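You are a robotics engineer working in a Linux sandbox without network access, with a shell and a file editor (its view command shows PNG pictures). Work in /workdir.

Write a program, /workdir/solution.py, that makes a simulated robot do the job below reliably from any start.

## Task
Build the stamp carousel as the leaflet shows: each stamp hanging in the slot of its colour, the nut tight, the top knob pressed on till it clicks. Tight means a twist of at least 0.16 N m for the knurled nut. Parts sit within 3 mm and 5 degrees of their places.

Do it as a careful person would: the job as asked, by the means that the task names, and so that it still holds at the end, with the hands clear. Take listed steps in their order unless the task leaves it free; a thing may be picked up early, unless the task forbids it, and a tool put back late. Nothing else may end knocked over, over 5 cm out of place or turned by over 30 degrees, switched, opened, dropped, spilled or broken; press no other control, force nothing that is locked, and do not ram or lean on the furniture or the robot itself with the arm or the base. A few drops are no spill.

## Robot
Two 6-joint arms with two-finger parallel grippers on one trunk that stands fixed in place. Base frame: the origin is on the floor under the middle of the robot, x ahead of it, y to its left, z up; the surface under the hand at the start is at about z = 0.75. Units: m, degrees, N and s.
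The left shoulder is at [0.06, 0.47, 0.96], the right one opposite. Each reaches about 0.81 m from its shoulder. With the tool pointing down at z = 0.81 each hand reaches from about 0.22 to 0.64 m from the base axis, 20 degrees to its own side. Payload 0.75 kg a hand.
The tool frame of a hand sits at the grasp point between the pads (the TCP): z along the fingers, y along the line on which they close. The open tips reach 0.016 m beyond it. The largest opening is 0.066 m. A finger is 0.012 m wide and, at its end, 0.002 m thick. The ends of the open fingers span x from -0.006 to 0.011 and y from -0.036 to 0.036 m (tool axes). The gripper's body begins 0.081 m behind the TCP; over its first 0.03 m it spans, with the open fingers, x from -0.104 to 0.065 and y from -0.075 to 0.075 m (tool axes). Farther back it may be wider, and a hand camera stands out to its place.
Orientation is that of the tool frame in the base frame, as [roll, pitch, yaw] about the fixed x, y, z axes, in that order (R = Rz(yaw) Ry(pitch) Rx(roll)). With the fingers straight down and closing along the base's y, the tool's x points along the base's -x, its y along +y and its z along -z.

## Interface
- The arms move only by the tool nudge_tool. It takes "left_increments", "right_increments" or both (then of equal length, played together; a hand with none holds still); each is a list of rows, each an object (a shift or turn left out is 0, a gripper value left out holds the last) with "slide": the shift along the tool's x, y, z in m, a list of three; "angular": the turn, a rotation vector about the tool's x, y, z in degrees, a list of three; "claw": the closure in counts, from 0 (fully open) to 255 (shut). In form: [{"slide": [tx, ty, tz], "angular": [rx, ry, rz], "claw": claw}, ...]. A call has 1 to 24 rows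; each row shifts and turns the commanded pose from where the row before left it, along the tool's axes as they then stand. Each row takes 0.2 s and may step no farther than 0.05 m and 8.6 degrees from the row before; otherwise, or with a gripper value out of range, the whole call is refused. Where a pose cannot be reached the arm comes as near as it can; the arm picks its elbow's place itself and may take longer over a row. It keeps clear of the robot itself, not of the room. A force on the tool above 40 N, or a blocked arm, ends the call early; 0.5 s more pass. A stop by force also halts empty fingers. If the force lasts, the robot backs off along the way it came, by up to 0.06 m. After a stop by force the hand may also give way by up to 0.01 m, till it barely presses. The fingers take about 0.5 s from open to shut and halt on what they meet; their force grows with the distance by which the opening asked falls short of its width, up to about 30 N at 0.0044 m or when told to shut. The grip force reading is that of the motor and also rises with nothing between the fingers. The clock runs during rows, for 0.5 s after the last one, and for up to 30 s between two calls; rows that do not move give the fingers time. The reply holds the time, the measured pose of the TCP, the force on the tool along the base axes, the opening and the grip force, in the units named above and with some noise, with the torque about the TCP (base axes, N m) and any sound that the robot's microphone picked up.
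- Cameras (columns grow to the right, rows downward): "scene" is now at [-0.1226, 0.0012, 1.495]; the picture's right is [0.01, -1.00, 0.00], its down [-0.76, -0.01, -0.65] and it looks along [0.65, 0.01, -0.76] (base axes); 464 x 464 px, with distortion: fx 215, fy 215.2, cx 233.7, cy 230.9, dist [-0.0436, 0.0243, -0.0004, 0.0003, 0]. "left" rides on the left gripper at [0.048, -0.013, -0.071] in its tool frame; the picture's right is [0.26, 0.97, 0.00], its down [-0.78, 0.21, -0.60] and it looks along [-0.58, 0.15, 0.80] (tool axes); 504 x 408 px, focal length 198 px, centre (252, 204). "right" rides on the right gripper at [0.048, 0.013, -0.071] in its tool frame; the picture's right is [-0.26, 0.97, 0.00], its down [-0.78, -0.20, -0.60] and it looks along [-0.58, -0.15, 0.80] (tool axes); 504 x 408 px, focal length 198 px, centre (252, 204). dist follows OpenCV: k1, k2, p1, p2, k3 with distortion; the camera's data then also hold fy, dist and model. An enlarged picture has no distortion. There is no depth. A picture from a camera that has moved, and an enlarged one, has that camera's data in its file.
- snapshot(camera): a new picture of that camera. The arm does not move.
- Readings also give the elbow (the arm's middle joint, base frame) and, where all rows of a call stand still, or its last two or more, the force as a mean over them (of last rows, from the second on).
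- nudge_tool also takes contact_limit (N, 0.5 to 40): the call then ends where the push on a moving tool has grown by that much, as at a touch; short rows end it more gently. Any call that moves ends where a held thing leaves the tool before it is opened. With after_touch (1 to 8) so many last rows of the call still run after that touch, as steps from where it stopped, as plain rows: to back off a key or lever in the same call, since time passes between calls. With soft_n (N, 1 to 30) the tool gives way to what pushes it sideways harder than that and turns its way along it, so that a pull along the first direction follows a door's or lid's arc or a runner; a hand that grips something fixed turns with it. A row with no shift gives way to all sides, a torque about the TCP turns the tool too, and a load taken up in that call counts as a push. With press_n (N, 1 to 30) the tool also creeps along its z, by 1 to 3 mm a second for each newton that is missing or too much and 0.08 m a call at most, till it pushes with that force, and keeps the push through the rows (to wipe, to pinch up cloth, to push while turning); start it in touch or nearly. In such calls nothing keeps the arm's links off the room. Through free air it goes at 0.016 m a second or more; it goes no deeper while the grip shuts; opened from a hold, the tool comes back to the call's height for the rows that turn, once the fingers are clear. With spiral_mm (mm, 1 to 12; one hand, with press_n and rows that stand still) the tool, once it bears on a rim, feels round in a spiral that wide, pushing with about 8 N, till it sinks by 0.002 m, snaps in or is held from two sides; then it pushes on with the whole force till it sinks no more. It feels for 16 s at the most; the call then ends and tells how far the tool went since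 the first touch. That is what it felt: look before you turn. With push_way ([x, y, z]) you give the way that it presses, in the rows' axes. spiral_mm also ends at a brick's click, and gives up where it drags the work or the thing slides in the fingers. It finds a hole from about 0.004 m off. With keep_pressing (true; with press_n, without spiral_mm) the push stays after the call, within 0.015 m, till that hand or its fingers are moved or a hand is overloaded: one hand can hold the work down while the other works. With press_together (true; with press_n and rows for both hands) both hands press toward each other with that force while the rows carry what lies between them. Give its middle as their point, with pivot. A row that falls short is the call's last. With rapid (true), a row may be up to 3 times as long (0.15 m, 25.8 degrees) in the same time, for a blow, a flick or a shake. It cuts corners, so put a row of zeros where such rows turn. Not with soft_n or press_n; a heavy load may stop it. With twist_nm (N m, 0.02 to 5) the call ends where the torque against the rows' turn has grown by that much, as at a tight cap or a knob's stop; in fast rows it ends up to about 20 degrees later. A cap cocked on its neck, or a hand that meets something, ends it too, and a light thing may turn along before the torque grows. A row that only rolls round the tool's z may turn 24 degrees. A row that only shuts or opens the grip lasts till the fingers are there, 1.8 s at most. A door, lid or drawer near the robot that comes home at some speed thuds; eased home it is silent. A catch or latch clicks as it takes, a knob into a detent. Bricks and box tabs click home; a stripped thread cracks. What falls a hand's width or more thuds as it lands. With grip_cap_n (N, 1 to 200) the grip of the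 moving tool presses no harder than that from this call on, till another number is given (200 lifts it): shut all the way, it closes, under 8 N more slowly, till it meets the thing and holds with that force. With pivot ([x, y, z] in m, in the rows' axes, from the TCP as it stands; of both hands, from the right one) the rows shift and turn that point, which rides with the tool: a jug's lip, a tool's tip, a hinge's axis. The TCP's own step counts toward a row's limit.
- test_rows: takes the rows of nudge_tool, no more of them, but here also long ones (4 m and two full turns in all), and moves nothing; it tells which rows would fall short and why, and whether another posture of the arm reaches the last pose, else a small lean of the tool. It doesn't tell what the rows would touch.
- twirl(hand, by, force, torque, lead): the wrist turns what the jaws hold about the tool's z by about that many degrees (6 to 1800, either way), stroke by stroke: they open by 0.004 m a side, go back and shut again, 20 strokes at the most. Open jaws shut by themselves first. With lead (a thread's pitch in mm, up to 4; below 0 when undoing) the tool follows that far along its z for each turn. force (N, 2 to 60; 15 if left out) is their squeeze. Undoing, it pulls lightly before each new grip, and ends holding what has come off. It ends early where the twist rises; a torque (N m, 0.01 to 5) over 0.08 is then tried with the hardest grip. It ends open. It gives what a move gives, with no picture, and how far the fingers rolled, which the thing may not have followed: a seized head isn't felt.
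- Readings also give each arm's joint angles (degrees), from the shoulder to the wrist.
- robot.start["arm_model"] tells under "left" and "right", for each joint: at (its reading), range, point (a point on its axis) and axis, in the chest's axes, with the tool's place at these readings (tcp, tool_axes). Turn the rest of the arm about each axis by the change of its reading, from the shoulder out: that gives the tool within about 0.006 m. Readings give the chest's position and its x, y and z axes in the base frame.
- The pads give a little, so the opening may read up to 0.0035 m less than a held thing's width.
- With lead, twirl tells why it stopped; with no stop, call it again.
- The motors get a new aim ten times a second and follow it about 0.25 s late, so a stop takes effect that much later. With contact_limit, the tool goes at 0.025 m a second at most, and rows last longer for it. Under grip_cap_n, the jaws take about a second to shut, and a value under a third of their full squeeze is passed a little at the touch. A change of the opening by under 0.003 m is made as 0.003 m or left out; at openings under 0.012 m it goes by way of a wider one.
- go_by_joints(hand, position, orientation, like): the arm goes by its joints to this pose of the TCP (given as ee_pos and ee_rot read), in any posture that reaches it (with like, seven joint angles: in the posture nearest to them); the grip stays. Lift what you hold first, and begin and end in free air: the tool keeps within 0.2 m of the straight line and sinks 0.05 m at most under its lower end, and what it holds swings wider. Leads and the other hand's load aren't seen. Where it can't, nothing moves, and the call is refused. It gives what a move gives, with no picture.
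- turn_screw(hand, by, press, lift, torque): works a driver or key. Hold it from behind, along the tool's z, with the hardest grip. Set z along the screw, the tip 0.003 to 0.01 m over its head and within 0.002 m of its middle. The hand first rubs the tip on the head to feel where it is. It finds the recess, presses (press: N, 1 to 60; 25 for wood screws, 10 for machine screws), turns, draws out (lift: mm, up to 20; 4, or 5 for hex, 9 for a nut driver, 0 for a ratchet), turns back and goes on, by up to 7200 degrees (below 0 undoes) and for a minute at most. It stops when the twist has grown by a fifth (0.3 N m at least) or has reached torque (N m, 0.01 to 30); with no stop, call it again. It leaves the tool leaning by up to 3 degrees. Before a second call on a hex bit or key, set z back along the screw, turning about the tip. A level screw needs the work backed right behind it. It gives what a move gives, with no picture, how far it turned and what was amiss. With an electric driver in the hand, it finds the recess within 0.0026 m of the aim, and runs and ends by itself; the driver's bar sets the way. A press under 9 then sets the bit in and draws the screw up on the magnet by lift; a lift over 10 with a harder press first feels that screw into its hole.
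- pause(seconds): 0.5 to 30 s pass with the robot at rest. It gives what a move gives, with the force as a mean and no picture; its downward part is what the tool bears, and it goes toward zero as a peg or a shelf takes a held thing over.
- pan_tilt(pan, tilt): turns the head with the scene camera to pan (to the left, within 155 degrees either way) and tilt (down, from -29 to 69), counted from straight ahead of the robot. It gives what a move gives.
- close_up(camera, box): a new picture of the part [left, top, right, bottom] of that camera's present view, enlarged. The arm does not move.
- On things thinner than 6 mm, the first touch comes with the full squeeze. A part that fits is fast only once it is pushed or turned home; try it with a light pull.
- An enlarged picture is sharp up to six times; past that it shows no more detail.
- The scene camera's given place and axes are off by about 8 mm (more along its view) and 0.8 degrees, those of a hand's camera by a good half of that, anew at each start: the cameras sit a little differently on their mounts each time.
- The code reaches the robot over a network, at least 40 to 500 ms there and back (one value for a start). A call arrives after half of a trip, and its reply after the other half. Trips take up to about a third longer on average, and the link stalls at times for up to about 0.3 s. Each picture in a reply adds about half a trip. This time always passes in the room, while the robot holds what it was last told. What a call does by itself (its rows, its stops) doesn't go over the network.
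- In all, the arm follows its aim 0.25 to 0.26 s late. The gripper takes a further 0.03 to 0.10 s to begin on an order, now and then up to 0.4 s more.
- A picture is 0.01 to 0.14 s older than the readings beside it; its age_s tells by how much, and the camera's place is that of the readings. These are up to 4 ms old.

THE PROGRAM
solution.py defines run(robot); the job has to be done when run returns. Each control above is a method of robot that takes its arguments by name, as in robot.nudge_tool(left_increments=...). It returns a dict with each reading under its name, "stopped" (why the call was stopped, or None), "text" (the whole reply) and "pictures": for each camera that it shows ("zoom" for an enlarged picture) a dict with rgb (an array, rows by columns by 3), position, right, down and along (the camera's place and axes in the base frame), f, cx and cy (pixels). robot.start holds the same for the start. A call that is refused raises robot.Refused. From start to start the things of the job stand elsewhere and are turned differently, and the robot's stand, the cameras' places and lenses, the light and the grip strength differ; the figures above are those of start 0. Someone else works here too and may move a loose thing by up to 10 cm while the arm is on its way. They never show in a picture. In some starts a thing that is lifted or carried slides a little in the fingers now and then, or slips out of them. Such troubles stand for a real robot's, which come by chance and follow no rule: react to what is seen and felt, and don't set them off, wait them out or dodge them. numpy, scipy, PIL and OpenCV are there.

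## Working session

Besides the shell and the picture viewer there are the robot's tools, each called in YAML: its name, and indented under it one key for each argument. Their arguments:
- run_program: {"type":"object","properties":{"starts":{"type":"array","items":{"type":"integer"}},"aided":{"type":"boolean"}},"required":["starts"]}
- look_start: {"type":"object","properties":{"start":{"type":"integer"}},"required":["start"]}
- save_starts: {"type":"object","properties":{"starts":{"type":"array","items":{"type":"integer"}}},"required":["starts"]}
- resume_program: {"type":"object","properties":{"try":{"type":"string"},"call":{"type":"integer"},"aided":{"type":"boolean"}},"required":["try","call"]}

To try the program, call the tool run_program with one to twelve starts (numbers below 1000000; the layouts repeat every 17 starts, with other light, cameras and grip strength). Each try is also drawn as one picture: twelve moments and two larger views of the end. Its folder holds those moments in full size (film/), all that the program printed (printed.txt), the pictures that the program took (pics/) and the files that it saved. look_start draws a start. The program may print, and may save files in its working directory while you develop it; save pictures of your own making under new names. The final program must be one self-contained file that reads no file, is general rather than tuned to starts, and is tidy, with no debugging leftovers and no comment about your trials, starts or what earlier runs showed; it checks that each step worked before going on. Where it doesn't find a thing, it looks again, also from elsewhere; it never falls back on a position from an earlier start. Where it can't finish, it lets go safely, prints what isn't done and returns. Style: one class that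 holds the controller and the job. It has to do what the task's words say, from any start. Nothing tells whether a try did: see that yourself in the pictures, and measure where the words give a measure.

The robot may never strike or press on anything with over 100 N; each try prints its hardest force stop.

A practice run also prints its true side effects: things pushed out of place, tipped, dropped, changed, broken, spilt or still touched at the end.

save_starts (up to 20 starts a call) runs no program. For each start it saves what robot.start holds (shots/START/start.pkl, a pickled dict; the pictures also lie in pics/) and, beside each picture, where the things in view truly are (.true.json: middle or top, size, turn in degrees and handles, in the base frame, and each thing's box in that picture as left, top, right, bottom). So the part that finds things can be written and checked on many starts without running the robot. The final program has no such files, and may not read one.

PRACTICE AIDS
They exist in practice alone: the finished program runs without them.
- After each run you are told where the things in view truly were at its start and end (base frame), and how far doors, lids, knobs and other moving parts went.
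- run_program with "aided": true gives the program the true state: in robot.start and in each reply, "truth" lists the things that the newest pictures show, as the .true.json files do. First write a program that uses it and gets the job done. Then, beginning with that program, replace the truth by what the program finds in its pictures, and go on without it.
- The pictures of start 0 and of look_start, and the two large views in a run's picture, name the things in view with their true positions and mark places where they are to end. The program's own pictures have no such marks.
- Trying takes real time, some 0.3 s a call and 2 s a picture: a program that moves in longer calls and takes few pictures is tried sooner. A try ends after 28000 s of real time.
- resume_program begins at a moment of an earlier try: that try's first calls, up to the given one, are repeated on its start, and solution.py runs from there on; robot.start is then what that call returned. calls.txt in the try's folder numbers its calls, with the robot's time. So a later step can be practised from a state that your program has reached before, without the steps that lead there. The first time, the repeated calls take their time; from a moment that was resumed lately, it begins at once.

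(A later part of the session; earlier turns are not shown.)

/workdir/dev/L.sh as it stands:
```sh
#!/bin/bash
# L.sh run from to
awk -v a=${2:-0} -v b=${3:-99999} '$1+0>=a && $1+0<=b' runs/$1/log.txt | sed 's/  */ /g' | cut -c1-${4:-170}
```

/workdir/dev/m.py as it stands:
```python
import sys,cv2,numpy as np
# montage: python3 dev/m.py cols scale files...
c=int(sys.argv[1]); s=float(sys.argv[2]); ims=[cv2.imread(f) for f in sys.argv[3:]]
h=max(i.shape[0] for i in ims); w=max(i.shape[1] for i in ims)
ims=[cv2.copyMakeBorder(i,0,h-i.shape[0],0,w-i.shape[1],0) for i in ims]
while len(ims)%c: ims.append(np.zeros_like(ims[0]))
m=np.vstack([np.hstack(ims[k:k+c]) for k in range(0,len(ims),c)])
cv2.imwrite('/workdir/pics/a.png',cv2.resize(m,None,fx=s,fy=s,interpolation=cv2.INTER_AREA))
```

run_program:
  starts: [134,135,136,137,139,140,141,143,145,148]

```text
start 134: the program ran to its end; ended at 493 s after 227 calls; force stops 7, the hardest at 40 N; side effects: none; picture: runs/039_start134/film.png
truly, at the start (base frame, m): carousel foot middle [0.514, 0.117, 0.839], turned -89.0 degrees; short sleeve middle [0.338, -0.154, 0.768], turned 34.0 degrees; large slotted disc middle [0.458, 0.459, 0.764], turned -86.0 degrees; knob stamp middle [0.455, -0.213, 0.781], turned -90.0 degrees; knob stamp middle [0.397, -0.045, 0.781], turned -53.0 degrees; knob stamp middle [0.538, -0.194, 0.781], turned -145.0 degrees; knob stamp middle [0.455, -0.101, 0.781], turned 21.0 degrees; knob stamp middle [0.398, -0.251, 0.781], turned 112.0 degrees; knob stamp middle [0.505, -0.037, 0.781], turned -91.0 degrees; long sleeve middle [0.531, -0.352, 0.775], turned 69.0 degrees; small slotted disc middle [0.438, 0.296, 0.764], turned 101.0 degrees; knob stamp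 middle [0.407, -0.202, 0.781], turned -82.0 degrees; knob stamp middle [0.513, -0.101, 0.781], turned -53.0 degrees; knob stamp middle [0.455, -0.045, 0.781], turned -16.0 degrees; knob stamp middle [0.539, -0.279, 0.781], turned -132.0 degrees; knob stamp middle [0.455, -0.157, 0.781], turned 58.0 degrees
truly, at the end (base frame, m): carousel foot middle [0.545, 0.097, 0.839], turned -92.0 degrees; short sleeve middle [0.545, 0.097, 0.786], turned 68.0 degrees; large slotted disc middle [0.458, 0.459, 0.764], turned -86.0 degrees; knob stamp middle [0.455, -0.213, 0.781], turned -90.0 degrees; knob stamp middle [0.397, -0.045, 0.781], turned -53.0 degrees; knob stamp middle [0.538, -0.194, 0.781], turned -145.0 degrees; knob stamp middle [0.455, -0.101, 0.781], turned 21.0 degrees; knob stamp middle [0.398, -0.251, 0.781], turned 112.0 degrees; knob stamp middle [0.505, -0.037, 0.781], turned -91.0 degrees; long sleeve middle [0.531, -0.352, 0.775], turned 69.0 degrees; small slotted disc middle [0.438, 0.296, 0.764], turned 101.0 degrees; knob stamp middle [0.407, -0.202, 0.781], turned -82.0 degrees; knob stamp middle [0.513, -0.101, 0.781], turned -53.0 degrees; knob stamp middle [0.455, -0.045, 0.781], turned -16.0 degrees; knob stamp middle [0.539, -0.279, 0.781], turned -132.0 degrees; knob stamp middle [0.455, -0.157, 0.781], turned 58.0 degrees
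Not done: thread the large disc; fill the large disc; thread the long sleeve; thread the small disc; fill the small disc; thread the washer; tighten the nut; press on the knob

start 135: the program ran to its end; ended at 2150 s after 1103 calls; force stops 0; side effects: none; picture: runs/039_start135/film.png
truly, at the start (base frame, m): carousel foot middle [0.418, 0.103, 0.839], turned 128.0 degrees; short sleeve middle [0.47, -0.123, 0.768], turned 30.0 degrees; large slotted disc middle [0.386, 0.449, 0.764], turned -88.0 degrees; knob stamp middle [0.355, -0.213, 0.781], turned -90.0 degrees; knob stamp middle [0.297, -0.045, 0.781], turned -53.0 degrees; knob stamp middle [0.395, -0.149, 0.781], turned -91.0 degrees; knob stamp middle [0.237, -0.003, 0.776], turned -112.0 degrees; knob stamp middle [0.297, -0.213, 0.781], turned 58.0 degrees; knob stamp middle [0.413, -0.045, 0.781], turned 95.0 degrees; long sleeve middle [0.32, -0.263, 0.78], turned 146.0 degrees; small slotted disc middle [0.392, 0.282, 0.764], turned -88.0 degrees; knob stamp middle [0.297, -0.157, 0.781], turned -90.0 degrees; knob stamp middle [0.413, -0.101, 0.781], turned -53.0 degrees; knob stamp middle [0.355, -0.045, 0.781], turned -16.0 degrees; knob stamp middle [0.413, -0.213, 0.781], turned 21.0 degrees; knob stamp middle [0.357, -0.314, 0.781], turned -82.0 degrees
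truly, at the end (base frame, m): carousel foot middle [0.415, 0.105, 0.839], turned 124.0 degrees; large slotted disc middle [0.415, 0.105, 0.814], turned -35.0 degrees; knob stamp middle [0.421, 0.165, 0.802], turned 164.0 degrees; knob stamp middle [0.367, 0.14, 0.802], turned 176.0 degrees; knob stamp middle [0.361, 0.081, 0.802], turned 66.0 degrees; knob stamp middle [0.409, 0.046, 0.802], turned 95.0 degrees; small slotted disc middle [0.415, 0.105, 0.884], turned -34.0 degrees; knob stamp middle [0.452, 0.081, 0.872], turned 37.0 degrees; knob stamp middle [0.455, 0.126, 0.872], turned 141.0 degrees; knob stamp middle [0.419, 0.15, 0.872], turned -133.0 degrees; knob stamp middle [0.379, 0.131, 0.872], turned -16.0 degrees; knob stamp middle [0.375, 0.087, 0.872], turned -52.0 degrees; knob stamp middle [0.411, 0.061, 0.872], turned 89.0 degrees; thrust collar middle [0.415, 0.105, 0.898], turned -144.0 degrees; knurled nut middle [0.415, 0.105, 0.911], turned -132.0 degrees; top knob middle [0.415, 0.105, 0.932], turned -20.0 degrees
The carousel is built.

start 136: the program ran to its end; ended at 1971 s after 1112 calls; force stops 0; side effects: none; picture: runs/039_start136/film.png
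truly, at the start (base frame, m): carousel foot middle [0.494, -0.01, 0.839], turned -68.0 degrees; short sleeve middle [0.375, -0.424, 0.773], turned 49.0 degrees; large slotted disc middle [0.472, 0.395, 0.764], turned -88.0 degrees; knob stamp middle [0.428, -0.317, 0.781], turned -70.0 degrees; knob stamp middle [0.381, -0.13, 0.781], turned -174.0 degrees; knob stamp middle [0.513, -0.257, 0.781], turned -16.0 degrees; knob stamp middle [0.458, -0.412, 0.781], turned 74.0 degrees; knob stamp middle [0.397, -0.264, 0.781], turned -150.0 degrees; knob stamp middle [0.525, -0.138, 0.781], turned 23.0 degrees; long sleeve middle [0.469, -0.362, 0.78], turned 140.0 degrees; small slotted disc middle [0.454, 0.24, 0.764], turned -2.0 degrees; knob stamp middle [0.334, -0.207, 0.776], turned -102.0 degrees; knob stamp middle [0.513, -0.201, 0.781], turned -53.0 degrees; knob stamp middle [0.455, -0.145, 0.781], turned -16.0 degrees; knob stamp middle [0.579, -0.322, 0.776], turned 66.0 degrees; knob stamp middle [0.482, -0.306, 0.781], turned 147.0 degrees
truly, at the end (base frame, m): carousel foot middle [0.49, -0.015, 0.839], turned 166.0 degrees; large slotted disc middle [0.49, -0.016, 0.814], turned -166.0 degrees; knob stamp middle [0.433, -0.03, 0.802], turned -46.0 degrees; knob stamp middle [0.474, -0.073, 0.802], turned -113.0 degrees; knob stamp middle [0.507, 0.041, 0.802], turned 105.0 degrees; knob stamp middle [0.449, 0.026, 0.802], turned -93.0 degrees; small slotted disc middle [0.49, -0.016, 0.884], turned 132.0 degrees; knob stamp middle [0.46, 0.017, 0.872], turned 133.0 degrees; knob stamp middle [0.447, -0.025, 0.872], turned -106.0 degrees; knob stamp middle [0.477, -0.058, 0.872], turned -16.0 degrees; knob stamp middle [0.52, -0.049, 0.872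], turned 151.0 degrees; knob stamp middle [0.534, -0.007, 0.872], turned -77.0 degrees; knob stamp middle [0.504, 0.026, 0.872], turned -20.0 degrees; thrust collar middle [0.49, -0.016, 0.898], turned 126.0 degrees; knurled nut middle [0.49, -0.015, 0.911], turned 117.0 degrees; top knob middle [0.49, -0.015, 0.932], turned 117.0 degrees
The carousel is built.

start 137: the program ran to its end; ended at 1838 s after 1056 calls; force stops 0; side effects: none; picture: runs/039_start137/film.png
truly, at the start (base frame, m): carousel foot middle [0.471, 0.059, 0.839], turned -178.0 degrees; short sleeve middle [0.39, -0.346, 0.773], turned 14.0 degrees; large slotted disc middle [0.469, 0.43, 0.764], turned 24.0 degrees; knob stamp middle [0.459, -0.221, 0.781], turned 89.0 degrees; knob stamp middle [0.391, -0.094, 0.781], turned 165.0 degrees; knob stamp middle [0.528, -0.203, 0.781], turned -17.0 degrees; knob stamp middle [0.383, -0.304, 0.781], turned 165.0 degrees; knob stamp middle [0.411, -0.257, 0.781], turned 57.0 degrees; knob stamp middle [0.47, -0.151, 0.781], turned 131.0 degrees; long sleeve middle [0.479, -0.401, 0.775], turned -141.0 degrees; small slotted disc middle [0.474, 0.259, 0.764], turned -85.0 degrees; knob stamp middle [0.412, -0.201, 0.781], turned -91.0 degrees; knob stamp middle [0.529, -0.147, 0.781], turned -54.0 degrees; knob stamp middle [0.472, -0.09, 0.781], turned -17.0 degrees; knob stamp middle [0.512, -0.266, 0.781], turned 166.0 degrees; knob stamp middle [0.349, -0.188, 0.776], turned -136.0 degrees
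truly, at the end (base frame, m): carousel foot middle [0.464, 0.061, 0.839], turned 153.0 degrees; large slotted disc middle [0.465, 0.061, 0.814], turned -128.0 degrees; knob stamp middle [0.427, 0.014, 0.802], turned 76.0 degrees; knob stamp middle [0.487, 0.006, 0.802], turned -166.0 degrees; knob stamp middle [0.443, 0.117, 0.802], turned -75.0 degrees; knob stamp middle [0.405, 0.069, 0.802], turned 118.0 degrees; small slotted disc middle [0.465, 0.061, 0.884], turned -68.0 degrees; knob stamp middle [0.482, 0.02, 0.872], turned 15.0 degrees; knob stamp middle [0.51, 0.055, 0.872], turned 115.0 degrees; knob stamp middle [0.492, 0.096, 0.872], turned -155.0 degrees; knob stamp middle [0.448, 0.102, 0.872], turned 107.0 degrees; knob stamp middle [0.421, 0.067, 0.872], turned -156.0 degrees; knob stamp middle [0.438, 0.026, 0.872], turned 70.0 degrees; thrust collar middle [0.464, 0.061, 0.898], turned -115.0 degrees; knurled nut middle [0.464, 0.061, 0.911], turned -152.0 degrees; top knob middle [0.464, 0.061, 0.932], turned 109.0 degrees
The carousel is built.

start 139: the program ran to its end; ended at 2213 s after 1243 calls; force stops 0; side effects: none; picture: runs/039_start139/film.png
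truly, at the start (base frame, m): carousel foot middle [0.545, 0.128, 0.839], turned 178.0 degrees; short sleeve middle [0.43, -0.272, 0.773], turned -77.0 degrees; large slotted disc middle [0.429, 0.49, 0.764], turned -87.0 degrees; knob stamp middle [0.463, -0.182, 0.781], turned -90.0 degrees; knob stamp middle [0.404, -0.015, 0.781], turned -53.0 degrees; knob stamp middle [0.539, -0.124, 0.781], turned -156.0 degrees; knob stamp middle [0.463, -0.07, 0.781], turned 21.0 degrees; knob stamp middle [0.417, -0.193, 0.781], turned -112.0 degrees; knob stamp middle [0.52, -0.014, 0.781], turned 95.0 degrees; long sleeve middle [0.515, -0.177, 0.78], turned -130.0 degrees; small slotted disc middle [0.438, 0.324, 0.764], turned -87.0 degrees; knob stamp middle [0.405, -0.127, 0.781], turned -90.0 degrees; knob stamp middle [0.521, -0.07, 0.781], turned -53.0 degrees; knob stamp middle [0.536, -0.243, 0.781], turned -6.0 degrees; knob stamp middle [0.459, -0.133, 0.781], turned -169.0 degrees; knob stamp middle [0.386, -0.257, 0.781], turned -98.0 degrees
truly, at the end (base frame, m): carousel foot middle [0.537, 0.129, 0.839], turned 165.0 degrees; large slotted disc middle [0.538, 0.129, 0.814], turned -76.0 degrees; knob stamp middle [0.553, 0.071, 0.802], turned 105.0 degrees; knob stamp middle [0.523, 0.189, 0.802], turned 30.0 degrees; knob stamp middle [0.479, 0.146, 0.802], turned -93.0 degrees; knob stamp middle [0.496, 0.087, 0.802], turned -141.0 degrees; small slotted disc middle [0.537, 0.129, 0.884], turned 160.0 degrees; knob stamp middle [0.495, 0.144, 0.872], turned -76.0 degrees; knob stamp middle [0.503, 0.1, 0.872], turned 22.0 degrees; knob stamp middle [0.544, 0.084, 0.872], turned 145.0 degrees; knob stamp middle [0.579, 0.113, 0.872], turned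 26.0 degrees; knob stamp middle [0.573, 0.158, 0.872], turned 165.0 degrees; knob stamp middle [0.529, 0.173, 0.872], turned 107.0 degrees; thrust collar middle [0.537, 0.129, 0.898], turned 133.0 degrees; knurled nut middle [0.537, 0.129, 0.911], turned -26.0 degrees; top knob middle [0.537, 0.129, 0.932], turned -116.0 degrees
The carousel is built.

start 140: the program ran to its end; ended at 2465 s after 1362 calls; force stops 0; side effects: none; picture: runs/039_start140/film.png
truly, at the start (base frame, m): carousel foot middle [0.495, 0.117, 0.839], turned 176.0 degrees; short sleeve middle [0.534, -0.265, 0.773], turned 95.0 degrees; large slotted disc middle [0.5, 0.479, 0.764], turned -95.0 degrees; knob stamp middle [0.493, -0.302, 0.781], turned -169.0 degrees; knob stamp middle [0.397, -0.045, 0.781], turned -53.0 degrees; knob stamp middle [0.513, -0.157, 0.781], turned -16.0 degrees; knob stamp middle [0.455, -0.101, 0.781], turned 21.0 degrees; knob stamp middle [0.405, -0.259, 0.781], turned 154.0 degrees; knob stamp middle [0.509, 0.008, 0.776], turned -33.0 degrees; long sleeve middle [0.455, -0.27, 0.78], turned -90.0 degrees; small slotted disc middle [0.485, 0.313, 0.764], turned -95.0 degrees; knob stamp middle [0.397, -0.157, 0.781], turned -90.0 degrees; knob stamp middle [0.511, -0.07, 0.781], turned 176.0 degrees; knob stamp middle [0.455, -0.045, 0.781], turned -16.0 degrees; knob stamp middle [0.513, -0.213, 0.781], turned 21.0 degrees; knob stamp middle [0.455, -0.157, 0.781], turned 58.0 degrees
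truly, at the end (base frame, m): carousel foot middle [0.49, 0.119, 0.839], turned 166.0 degrees; large slotted disc middle [0.49, 0.119, 0.814], turned -77.0 degrees; knob stamp middle [0.504, 0.061, 0.802], turned 63.0 degrees; knob stamp middle [0.478, 0.178, 0.802], turned 51.0 degrees; knob stamp middle [0.434, 0.137, 0.802], turned -171.0 degrees; knob stamp middle [0.446, 0.077, 0.802], turned 117.0 degrees; small slotted disc middle [0.49, 0.118, 0.884], turned 161.0 degrees; knob stamp middle [0.448, 0.132, 0.872], turned -65.0 degrees; knob stamp middle [0.456, 0.089, 0.872], turned -98.0 degrees; knob stamp middle [0.498, 0.073, 0.872], turned 104.0 degrees; knob stamp middle [0.532, 0.103, 0.872], turned -124.0 degrees; knob stamp middle [0.524, 0.147, 0.872], turned -35.0 degrees; knob stamp middle [0.482, 0.162, 0.872], turned 108.0 degrees; thrust collar middle [0.49, 0.118, 0.898], turned -170.0 degrees; knurled nut middle [0.49, 0.119, 0.911], turned -62.0 degrees; top knob middle [0.49, 0.119, 0.932], turned -154.0 degrees
The carousel is built.

start 141: the program ran to its end; ended at 2092 s after 1172 calls; force stops 0; side effects: none; picture: runs/039_start141/film.png
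truly, at the start (base frame, m): carousel foot middle [0.479, 0.04, 0.839], turned 94.0 degrees; short sleeve middle [0.445, -0.401, 0.768], turned 49.0 degrees; large slotted disc middle [0.426, 0.413, 0.764], turned -99.0 degrees; knob stamp middle [0.405, -0.263, 0.781], turned -90.0 degrees; knob stamp middle [0.347, -0.095, 0.781], turned -53.0 degrees; knob stamp middle [0.463, -0.207, 0.781], turned -16.0 degrees; knob stamp middle [0.405, -0.151, 0.781], turned 21.0 degrees; knob stamp middle [0.347, -0.263, 0.781], turned 58.0 degrees; knob stamp middle [0.487, -0.149, 0.781], turned -95.0 degrees; long sleeve middle [0.519, -0.283, 0.775], turned 165.0 degrees; small slotted disc middle [0.398, 0.248, 0.764], turned -99.0 degrees; knob stamp middle [0.422, -0.323, 0.781], turned -114.0 degrees; knob stamp middle [0.475, -0.338, 0.781], turned -43.0 degrees; knob stamp middle [0.425, -0.1, 0.781], turned -30.0 degrees; knob stamp middle [0.463, -0.263, 0.781], turned 21.0 degrees; knob stamp middle [0.338, -0.199, 0.781], turned -98.0 degrees
truly, at the end (base frame, m): carousel foot middle [0.468, 0.042, 0.839], turned 0.0 degrees; large slotted disc middle [0.469, 0.041, 0.814], turned -135.0 degrees; knob stamp middle [0.425, -0.002, 0.802], turned -43.0 degrees; knob stamp middle [0.484, -0.017, 0.802], turned 34.0 degrees; knob stamp middle [0.454, 0.099, 0.802], turned -19.0 degrees; knob stamp middle [0.412, 0.057, 0.802], turned -180.0 degrees; small slotted disc middle [0.469, 0.042, 0.884], turned -130.0 degrees; knob stamp middle [0.441, 0.007, 0.872], turned -52.0 degrees; knob stamp middle [0.485, 0.0, 0.872], turned 84.0 degrees; knob stamp middle [0.513, 0.033, 0.872], turned 128.0 degrees; knob stamp middle [0.498, 0.075, 0.872], turned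 -104.0 degrees; knob stamp middle [0.454, 0.083, 0.872], turned 179.0 degrees; knob stamp middle [0.425, 0.05, 0.872], turned 1.0 degrees; thrust collar middle [0.469, 0.042, 0.898], turned 125.0 degrees; knurled nut middle [0.468, 0.042, 0.911], turned -6.0 degrees; top knob middle [0.468, 0.042, 0.932], turned 40.0 degrees
The carousel is built.

start 143: the program ran to its end; ended at 2041 s after 1084 calls; force stops 0; side effects: none; picture: runs/039_start143/film.png
truly, at the start (base frame, m): carousel foot middle [0.453, 0.202, 0.839], turned 115.0 degrees; short sleeve middle [0.523, -0.141, 0.768], turned -109.0 degrees; large slotted disc middle [0.45, 0.543, 0.764], turned -93.0 degrees; knob stamp middle [0.487, -0.22, 0.781], turned -104.0 degrees; knob stamp middle [0.347, 0.055, 0.781], turned -53.0 degrees; knob stamp middle [0.463, -0.057, 0.781], turned -16.0 degrees; knob stamp middle [0.405, -0.001, 0.781], turned 21.0 degrees; knob stamp middle [0.321, -0.107, 0.781], turned -11.0 degrees; knob stamp middle [0.463, 0.055, 0.781], turned 95.0 degrees; long sleeve middle [0.32, -0.205, 0.78], turned -109.0 degrees; small slotted disc middle [0.441, 0.376, 0.764], turned -93.0 degrees; knob stamp middle [0.282, 0.001, 0.776], turned -56.0 degrees; knob stamp middle [0.463, -0.001, 0.781], turned -53.0 degrees; knob stamp middle [0.405, 0.055, 0.781], turned -16.0 degrees; knob stamp middle [0.463, -0.113, 0.781], turned 21.0 degrees; knob stamp middle [0.405, -0.057, 0.781], turned 58.0 degrees
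truly, at the end (base frame, m): carousel foot middle [0.452, 0.205, 0.839], turned 111.0 degrees; large slotted disc middle [0.452, 0.204, 0.814], turned -66.0 degrees; knob stamp middle [0.477, 0.15, 0.802], turned 131.0 degrees; knob stamp middle [0.429, 0.259, 0.802], turned 41.0 degrees; knob stamp middle [0.392, 0.211, 0.802], turned 14.0 degrees; knob stamp middle [0.418, 0.156, 0.802], turned -132.0 degrees; small slotted disc middle [0.452, 0.204, 0.884], turned 171.0 degrees; knob stamp middle [0.407, 0.21, 0.872], turned -31.0 degrees; knob stamp middle [0.424, 0.169, 0.872], turned 16.0 degrees; knob stamp middle [0.468, 0.163, 0.872], turned 113.0 degrees; knob stamp middle [0.497, 0.197, 0.872], turned -131.0 degrees; knob stamp middle [0.48, 0.239, 0.872], turned -47.0 degrees; knob stamp middle [0.436, 0.246, 0.872], turned -158.0 degrees; thrust collar middle [0.452, 0.204, 0.898], turned -176.0 degrees; knurled nut middle [0.452, 0.205, 0.911], turned -99.0 degrees; top knob middle [0.452, 0.205, 0.932], turned 151.0 degrees
The carousel is built.

start 145: the program ran to its end; ended at 2549 s after 1343 calls; force stops 0; side effects: none; picture: runs/039_start145/film.png
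truly, at the start (base frame, m): carousel foot middle [0.504, 0.086, 0.839], turned -106.0 degrees; short sleeve middle [0.545, -0.313, 0.773], turned -34.0 degrees; large slotted disc middle [0.444, 0.447, 0.764], turned -163.0 degrees; knob stamp middle [0.455, -0.213, 0.781], turned -90.0 degrees; knob stamp middle [0.52, -0.043, 0.781], turned 22.0 degrees; knob stamp middle [0.513, -0.157, 0.781], turned -16.0 degrees; knob stamp middle [0.537, -0.267, 0.781], turned -44.0 degrees; knob stamp middle [0.397, -0.213, 0.781], turned 58.0 degrees; knob stamp middle [0.331, -0.165, 0.776], turned 157.0 degrees; long sleeve middle [0.464, -0.26, 0.78], turned -151.0 degrees; small slotted disc middle [0.43, 0.278, 0.764], turned -89.0 degrees; knob stamp middle [0.397, -0.157, 0.781], turned -90.0 degrees; knob stamp middle [0.513, -0.101, 0.781], turned -53.0 degrees; knob stamp middle [0.447, -0.029, 0.781], turned 82.0 degrees; knob stamp middle [0.513, -0.213, 0.781], turned 21.0 degrees; knob stamp middle [0.453, -0.096, 0.781], turned 0.0 degrees
truly, at the end (base frame, m): carousel foot middle [0.494, 0.088, 0.839], turned -121.0 degrees; large slotted disc middle [0.495, 0.088, 0.814], turned 62.0 degrees; knob stamp middle [0.523, 0.141, 0.802], turned 86.0 degrees; knob stamp middle [0.463, 0.139, 0.802], turned -111.0 degrees; knob stamp middle [0.436, 0.086, 0.802], turned -13.0 degrees; knob stamp middle [0.467, 0.036, 0.802], turned -36.0 degrees; knob stamp middle [0.526, 0.038, 0.802], turned 110.0 degrees; small slotted disc middle [0.494, 0.088, 0.884], turned 151.0 degrees; knob stamp middle [0.455, 0.109, 0.872], turned -74.0 degrees; knob stamp middle [0.457, 0.064, 0.872], turned 22.0 degrees; knob stamp middle [0.495, 0.042, 0.872], turned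 148.0 degrees; knob stamp middle [0.533, 0.067, 0.872], turned -134.0 degrees; knob stamp middle [0.533, 0.111, 0.872], turned -105.0 degrees; knob stamp middle [0.494, 0.132, 0.872], turned 102.0 degrees; thrust collar middle [0.495, 0.088, 0.898], turned 120.0 degrees; knurled nut middle [0.494, 0.088, 0.911], turned 38.0 degrees
The carousel is built.

start 148: the program ran to its end; ended at 2730 s after 1354 calls; force stops 0; side effects: none; picture: runs/039_start148/film.png
truly, at the start (base frame, m): carousel foot middle [0.565, 0.177, 0.839], turned -80.0 degrees; short sleeve middle [0.539, -0.237, 0.773], turned 35.0 degrees; large slotted disc middle [0.556, 0.507, 0.764], turned -90.0 degrees; knob stamp middle [0.505, -0.163, 0.781], turned -90.0 degrees; knob stamp middle [0.478, -0.101, 0.781], turned -37.0 degrees; knob stamp middle [0.553, -0.11, 0.781], turned -1.0 degrees; knob stamp middle [0.583, 0.058, 0.776], turned -66.0 degrees; knob stamp middle [0.447, -0.163, 0.781], turned 58.0 degrees; knob stamp middle [0.563, 0.005, 0.781], turned 95.0 degrees; long sleeve middle [0.418, -0.301, 0.775], turned 2.0 degrees; small slotted disc middle [0.556, 0.34, 0.764], turned -90.0 degrees; knob stamp middle [0.382, -0.081, 0.776], turned 101.0 degrees; knob stamp middle [0.591, -0.06, 0.781], turned 74.0 degrees; knob stamp middle [0.509, 0.021, 0.781], turned -143.0 degrees; knob stamp middle [0.563, -0.163, 0.781], turned 21.0 degrees; knob stamp middle [0.539, -0.058, 0.781], turned -64.0 degrees
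truly, at the end (base frame, m): carousel foot middle [0.58, 0.178, 0.839], turned 124.0 degrees; large slotted disc middle [0.58, 0.178, 0.814], turned 154.0 degrees; knob stamp middle [0.526, 0.204, 0.802], turned -13.0 degrees; knob stamp middle [0.531, 0.145, 0.802], turned 93.0 degrees; knob stamp middle [0.584, 0.119, 0.802], turned -164.0 degrees; knob stamp middle [0.575, 0.238, 0.802], turned 99.0 degrees; long sleeve middle [0.58, 0.178, 0.849], turned -96.0 degrees; small slotted disc middle [0.58, 0.178, 0.884], turned 31.0 degrees; knob stamp middle [0.618, 0.201, 0.872], turned -19.0 degrees; knob stamp middle [0.578, 0.222, 0.872], turned 23.0 degrees; knob stamp middle [0.54, 0.199, 0.872], turned -161.0 degrees; knob stamp middle [0.54, 0.153, 0.872], turned 93.0 degrees; knob stamp middle [0.58, 0.133, 0.872], turned 60.0 degrees; knob stamp middle [0.619, 0.156, 0.872], turned -28.0 degrees; thrust collar middle [0.58, 0.178, 0.898], turned -38.0 degrees; knurled nut middle [0.58, 0.178, 0.911], turned -66.0 degrees
Not done: tighten the nut; press on the knob
```

```bash
cd /workdir; for r in runs/039_*; do echo == $r; grep -E "TROUBLE|CRASH|>find |>stand_up|REFUSED" $r/log.txt | cut -c1-190; done
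```

```text
== runs/039_start134
154 >stand_up knob
161 TROUBLE the left arm stopped: stopped in row 20 (left hand): the force on the tool passed its limit at 40 N (the readings are from after the stop); the commanded pose is now the measured
166 >stand_up knob
171 TROUBLE the left arm stopped: stopped in row 22 (left hand): the force on the tool passed its limit at 40 N (the readings are from after the stop); the commanded pose is now the measured
176 >stand_up knob
181 TROUBLE the left arm stopped: stopped in row 6 (left hand): the force on the tool passed its limit at 40 N (the readings are from after the stop); the commanded pose is now the measured 
186 >stand_up knob
191 TROUBLE the left arm stopped: stopped in row 23 (left hand): the force on the tool passed its limit at 40 N (the readings are from after the stop); the commanded pose is now the measured
196 >stand_up knob
201 TROUBLE the left arm stopped: stopped in row 22 (left hand): the force on the tool passed its limit at 40 N (the readings are from after the stop); the commanded pose is now the measured
206 >stand_up knob
211 TROUBLE the left arm stopped: stopped in row 7 (left hand): the force on the tool passed its limit at 40 N (the readings are from after the stop); the commanded pose is now the measured 
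216 >stand_up knob
221 TROUBLE the left arm stopped: stopped in row 7 (left hand): the force on the tool passed its limit at 40 N (the readings are from after the stop); the commanded pose is now the measured 
== runs/039_start135
270 >find green
692 >stand_up nut
709 >find nut
1001 >stand_up knob
1019 >find knob
1024 >stand_up knob
1043 >find knob
== runs/039_start136
581 >stand_up nut
599 >find nut
== runs/039_start137
== runs/039_start139
239 TROUBLE the red is not where it was | hang:1952 slide_in:1915 fetch:1606 pick:2114 pick:1398 lose:1388
247 >find red
== runs/039_start140
677 TROUBLE the pink is not where it was | hang:1952 slide_in:1915 fetch:1605 shift_aside:1598 pick:2114 pick:1398 lose:1388
684 >find pink
797 TROUBLE the fingers do not get hold of the washer | thread:1732 bring:1715 fetch:1605 shift_aside:1598 pick:2114 pick:1408 _gr:2171 grasp:1441
821 TROUBLE the fingers do not get hold of the washer | thread:1732 bring:1715 fetch:1605 shift_aside:1598 pick:2114 pick:1408 _gr:2171 grasp:1441
837 TROUBLE the washer is not where it was | thread:1732 bring:1715 fetch:1605 shift_aside:1598 pick:2114 pick:1398 lose:1388
842 >find washer
921 >stand_up nut
939 >find nut
== runs/039_start141
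1088 >stand_up knob
1107 >find knob
== runs/039_start143
494 TROUBLE the brown is not where it was | hang:1952 slide_in:1915 fetch:1605 shift_aside:1598 pick:2114 pick:1398 lose:1388
501 >find brown
1003 >stand_up knob
1022 >find knob
== runs/039_start145
1077 >stand_up knob
1095 >find knob
1100 >stand_up knob
1120 >find knob
1125 >stand_up knob
1128 TROUBLE the right arm cannot take a pose | press_on:1812 bring:1709 ready:1582 stand_up:1569 travel:497 follow:345
1129 >stand_up knob
1131 TROUBLE the right arm cannot take a pose | press_on:1812 bring:1709 ready:1582 stand_up:1569 travel:497 follow:345
1132 >stand_up knob
1148 >find knob
1153 >stand_up knob
1169 >find knob
1174 >stand_up knob
1191 >find knob
1196 >stand_up knob
1213 >find knob
1218 >stand_up knob
1235 TROUBLE the knob does not stay upright | press_on:1812 bring:1709 ready:1583
1239 >find knob
1245 >stand_up knob
1261 >find knob
1266 >stand_up knob
1283 >find knob
== runs/039_start148
1187 TROUBLE the left arm stopped: stopped in row 6 (left hand): the held thing left the tool; the commanded pose is now the measured one | tighten:1769 screw:1799 stroke:1750 follow:352 sen
1214 TROUBLE the nut is not where it was | tighten:1762 lose:1388
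1240 TROUBLE the nut is not where it was | tighten:1762 lose:1388
1267 TROUBLE the nut is not where it was | tighten:1762 lose:1388
1309 TROUBLE the nut is not where it was | tighten:1762 lose:1388
1329 TROUBLE the left arm stopped: stopped in row 5 (left hand): the held thing left the tool; the commanded pose is now the measured one | tighten:1769 screw:1799 stroke:1750 follow:352 sen
1349 TROUBLE the left arm stopped: stopped in row 7 (left hand): the held thing left the tool; the commanded pose is now the measured one | tighten:1769 screw:1799 stroke:1750 follow:352 sen
```

```bash
cd /workdir; dev/L.sh 039_start134 70 230 230 | grep -v -E "colour" | head -120
```

```text
79 CAL left 204 204 med 0.17 p90 0.35 [ 1. 0.1 -0.4 -1.7 -1.9 1.2]
79 CAL right 177 175 med 0.12 p90 0.25 [-0.3 -0.1 0.4 0.3 -1.1 -0.7]
79 CAL scene 35 35 med 0.11 p90 0.29 
79 TRAYS [(array([ 457.1, -176.4, 750. ]), 0.76), (array([469.4, 381.4, 750. ]), 0.86)]
84 inspect long sleeve [ 533.3 -354.7 775. ] q0.94 m0.92 [ 533.7 -355.1 774.9] 749.9 axis [ -0. 0. 100.]
89 inspect short sleeve [ 341.9 -155.3 768. ] q0.94 m0.91 [ 341.7 -155.9 767.4] 749.4 axis [ -0. -0. 100.]
94 inspect washer [ 381.1 -324.4 754.3] q0.93 m0.92 [ 377.7 -323.2 758.7] 754.3 axis [ 0. 0. 100.]
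99 inspect nut [ 427.6 -311.3 761.9] q0.87 m0.83 [ 427.8 -312.5 761.6] 754.5 axis [ 0. -0. 100.]
105 inspect knob [562.8 30.3 763. ] q0.61 m0.61 [560.4 30. 763.6] 774.3 axis [-11.1 54.5 -83.1]
105 SAVE before thread short sleeve t=201 cpu=38
110 tip left 13 [518.5 114.4 928.1] [-1.3 0. 0.1]
110 >shift_aside short sleeve left 13
110 >free_spot short sleeve 0.04
112 <free_spot [374.5 30. 750. ]
112 PICK right short sleeve 5 [ 341.7 -155.9 749.4]
116 confirm short sleeve q0.90 [0.2 0.2 0. ] [-0. -0.] yaw 0.0
116 grasp right short sleeve room 6.3 z [ 7.3 4.8 -99.6] axis [ -0. -0. 100.]
117 settle [ 0.9 -0.4 -0.1] -> [ 0.9 -0.4 -0.1] 0
118 move [ 341.9 -155.7 749.5] [ 0.9 -0.5 1.3] F [ 0.9 -0.7 5.2]
120 settle [ 0.9 -0.5 1.3] -> [-0.1 -0.4 0.4] 2
122 move [ 341.7 -155.4 769.5] [-0. -0.7 0.6] F [-1.5 -1.5 -7.7]
123 hold right short sleeve q0.78 w16.8 [ 5.1 -1.1 38.5] d [-0. -1.1 -0.2] [-0. -0.1 0. ]
123 >put_down right [374.5 30. 750. ]
125 hold right short sleeve q0.89 w16.8 [ 5.1 -1.1 38.5] d [0. 0. 0.] [-0. 0. 0.]
126 move [374.5 30. 748.5] [ 0. 0.1 -1.5] F [2.9 2.2 7. ]
129 move [374.5 30. 786.2] [-0.8 -1.3 0.1] F [ 2.3 3.8 -6.5]
129 PICK left short sleeve 13 [374.6 29.9 750. ]
135 confirm short sleeve q0.96 [-1.4 0.5 0.1] [-0. -0.] yaw 0.0
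135 grasp left short sleeve room 25.7 z [ 13. -18.3 -97.4] axis [ -0. -0. 100.]
136 settle [-0.3 0.1 -0.3] -> [-0.3 0.1 -0.3] 0
137 move [373.1 30.4 750.1] [-0. -0. 0.2] F [ 1.8 -2.6 4.7]
137 settle [-0. -0. 0.2] -> [-0. -0. 0.2] 0
139 move [373.5 30.6 770.1] [ 0.5 -0.1 1.6] F [ 0.9 -1.7 -9.4]
140 hold left short sleeve q0.87 w15.8 [ 7.8 0.1 38.2] d [0.4 0.1 0.2] [-0.6 0.3 0.1]
140 >enter left [518.5 114.4 928.1] 0.007
141 >foot_stays
142 <foot_stays True
143 hold left short sleeve q0.79 w15.8 [ 7.8 0.1 38.2] d [ 0. 0. -0.] [-0.2 -0. 0. ]
145 settle [ 1. -0.8 1.4] -> [-0.3 0.2 0. ] 1
147 hold left short sleeve q0.75 w15.8 [ 7.9 0.1 38.1] d [ 0. -0. -0.1] [-0. -0.1 0. ]
148 move [518.5 114.4 813. ] [-1.1 0.8 -0.8] F [-7.7 6. 4.1]
151 move [519.7 113.4 923. ] [-0.6 0.1 2. ] F [ 0.6 -0.9 -8.4]
154 on_post short sleeve 1.7 q0.77 [ 0.8 -0.7]
154 SAVE before thread large disc t=306 cpu=39
154 >shift_aside knob right 8
154 >stand_up knob
154 >free_spot knob 0.28206
157 <free_spot [361.3 164.1 750. ]
160 TEXT nudge_tool ['stopped in row 20 (left hand): the force on the tool passed its limit at 40 N (the readings are from after the stop); the commanded pose is now the measured one']
161 TROUBLE the left arm stopped: stopped in row 20 (left hand): the force on the tool passed its limit at 40 N (the readings are from after the stop); the commanded pose is now the measured one | thread:1729 make_room:1967 shift_
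161 >recover
163 move [560.7 31.5 920.9] [-0.9 -0.9 2.3] F [ 1.3 -0.2 -7.4]
165 >foot_stays
166 <foot_stays True
166 >shift_aside knob right 8
166 >stand_up knob
166 >free_spot knob 0.28206
167 <free_spot [361.3 164.1 750. ]
170 TEXT nudge_tool ['stopped in row 22 (left hand): the force on the tool passed its limit at 40 N (the readings are from after the stop); the commanded pose is now the measured one']
171 TROUBLE the left arm stopped: stopped in row 22 (left hand): the force on the tool passed its limit at 40 N (the readings are from after the stop); the commanded pose is now the measured one | thread:1729 make_room:1967 shift_
171 >recover
173 move [560.9 31.9 922.1] [-1. -0.9 1.4] F [ 1.2 0.4 -6.9]
175 >foot_stays
176 <foot_stays True
176 >shift_aside knob right 8
176 >stand_up knob
176 >free_spot knob 0.28206
177 <free_spot [373.3 128.1 750. ]
180 TEXT nudge_tool ['stopped in row 6 (left hand): the force on the tool passed its limit at 40 N (the readings are from after the stop); the commanded pose is now the measured one']
181 TROUBLE the left arm stopped: stopped in row 6 (left hand): the force on the tool passed its limit at 40 N (the readings are from after the stop); the commanded pose is now the measured one | thread:1729 make_room:1967 shift_a
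181 >recover
183 move [564. 33.2 930.3] [-1.8 -1.2 1.7] F [ 0. 0.3 -7.2]
185 >foot_stays
186 <foot_stays False
186 >shift_aside knob right 8
186 >stand_up knob
186 >free_spot knob 0.28206
187 <free_spot [371.8 164.1 750. ]
190 TEXT nudge_tool ['stopped in row 23 (left hand): the force on the tool passed its limit at 40 N (the readings are from after the stop); the commanded pose is now the measured one']
191 TROUBLE the left arm stopped: stopped in row 23 (left hand): the force on the tool passed its limit at 40 N (the readings are from after the stop); the commanded pose is now the measured one | thread:1729 make_room:1967 shift_
191 >recover
193 move [562.8 31.4 919.1] [-2.4 -1.6 1.5] F [ 4.8 -3.2 -6.8]
195 >foot_stays
196 <foot_stays True
196 >shift_aside knob right 8
196 >stand_up knob
196 >free_spot knob 0.28206
197 <free_spot [371.8 164.1 750. ]
200 TEXT nudge_tool ['stopped in row 22 (left hand): the force on the tool passed its limit at 40 N (the readings are from after the stop); the commanded pose is now the measured one']
201 TROUBLE the left arm stopped: stopped in row 22 (left hand): the force on the tool passed its limit at 40 N (the readings are from after the stop); the commanded pose is now the measured one | thread:1729 make_room:1967 shift_
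201 >recover
203 move [562.4 32.5 917.3] [-1.4 -1.3 1.7] F [ 0.9 0.2 -7.8]
205 >foot_stays
206 <foot_stays False
206 >shift_aside knob right 8
206 >stand_up knob
206 >free_spot knob 0.28206
207 <free_spot [404.8 152.1 750. ]
210 TEXT nudge_tool ['stopped in row 7 (left hand): the force on the tool passed its limit at 40 N (the readings are from after the stop); the commanded pose is now the measured one']
211 TROUBLE the left arm stopped: stopped in row 7 (left hand): the force on the tool passed its limit at 40 N (the readings are from after the stop); the commanded pose is now the measured one | thread:1729 make_room:1967 shift_a
211 >recover
213 move [566.7 24.8 910.3] [-0.1 -0.6 1. ] F [ 1.5 -0.5 -7.4]
215 >foot_stays
216 <foot_stays False
216 >shift_aside knob right 8
216 >stand_up knob
216 >free_spot knob 0.28206
217 <free_spot [406.3 152.1 750. ]
220 TEXT nudge_tool ['stopped in row 7 (left hand): the force on the tool passed its limit at 40 N (the readings are from after the stop); the commanded pose is now the measured one']
221 TROUBLE the left arm stopped: stopped in row 7 (left hand): the force on the tool passed its limit at 40 N (the readings are from after the stop); the commanded pose is now the measured one | thread:1729 make_room:1967 shift_a
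221 SAVE before <lambda> hands t=480 cpu=45
221 >recover
223 move [563.5 22.5 912.6] [-0.7 -1.2 0.9] F [ 4.2 -3. -6.6]
225 >foot_stays
226 <foot_stays True
226 SAVE end t=492 cpu=45
```

```bash
cd /workdir; ls runs/039_start134/dbg | tr '\n' ' '; python3 dev/m.py 2 1 runs/039_start134/dbg/0105_inspect0_knob.jpg runs/039_start134/dbg/0105_inspect1_knob.jpg runs/039_start134/film/*0[67]*; ls runs/039_start134/film
```

```text
0084_inspect0_long_sleeve.jpg 0084_inspect1_long_sleeve.jpg 0089_inspect0_short_sleeve.jpg 0089_inspect1_short_sleeve.jpg 0094_inspect0_washer.jpg 0094_inspect1_washer.jpg 0099_inspect0_nut.jpg 0099_inspect1_nut.jpg 0105_inspect0_knob.jpg 0105_inspect1_knob.jpg 0110_tip.jpg 0116_confirm0_short_sleeve.jpg 0123_hold_short_sleeve.jpg 0125_hold_short_sleeve.jpg 0135_confirm0_short_sleeve.jpg 0140_hold_short_sleeve.jpg 0143_hold_short_sleeve.jpg 0147_hold_short_sleeve.jpg 0154_post_short_sleeve.jpg 0227_end.jpg 00_0s.png
01_30s.png
02_54s.png
03_80s.png
04_110s.png
05_142s.png
06_186s.png
07_224s.png
08_282s.png
09_348s.png
10_414s.png
11_493s.png
```

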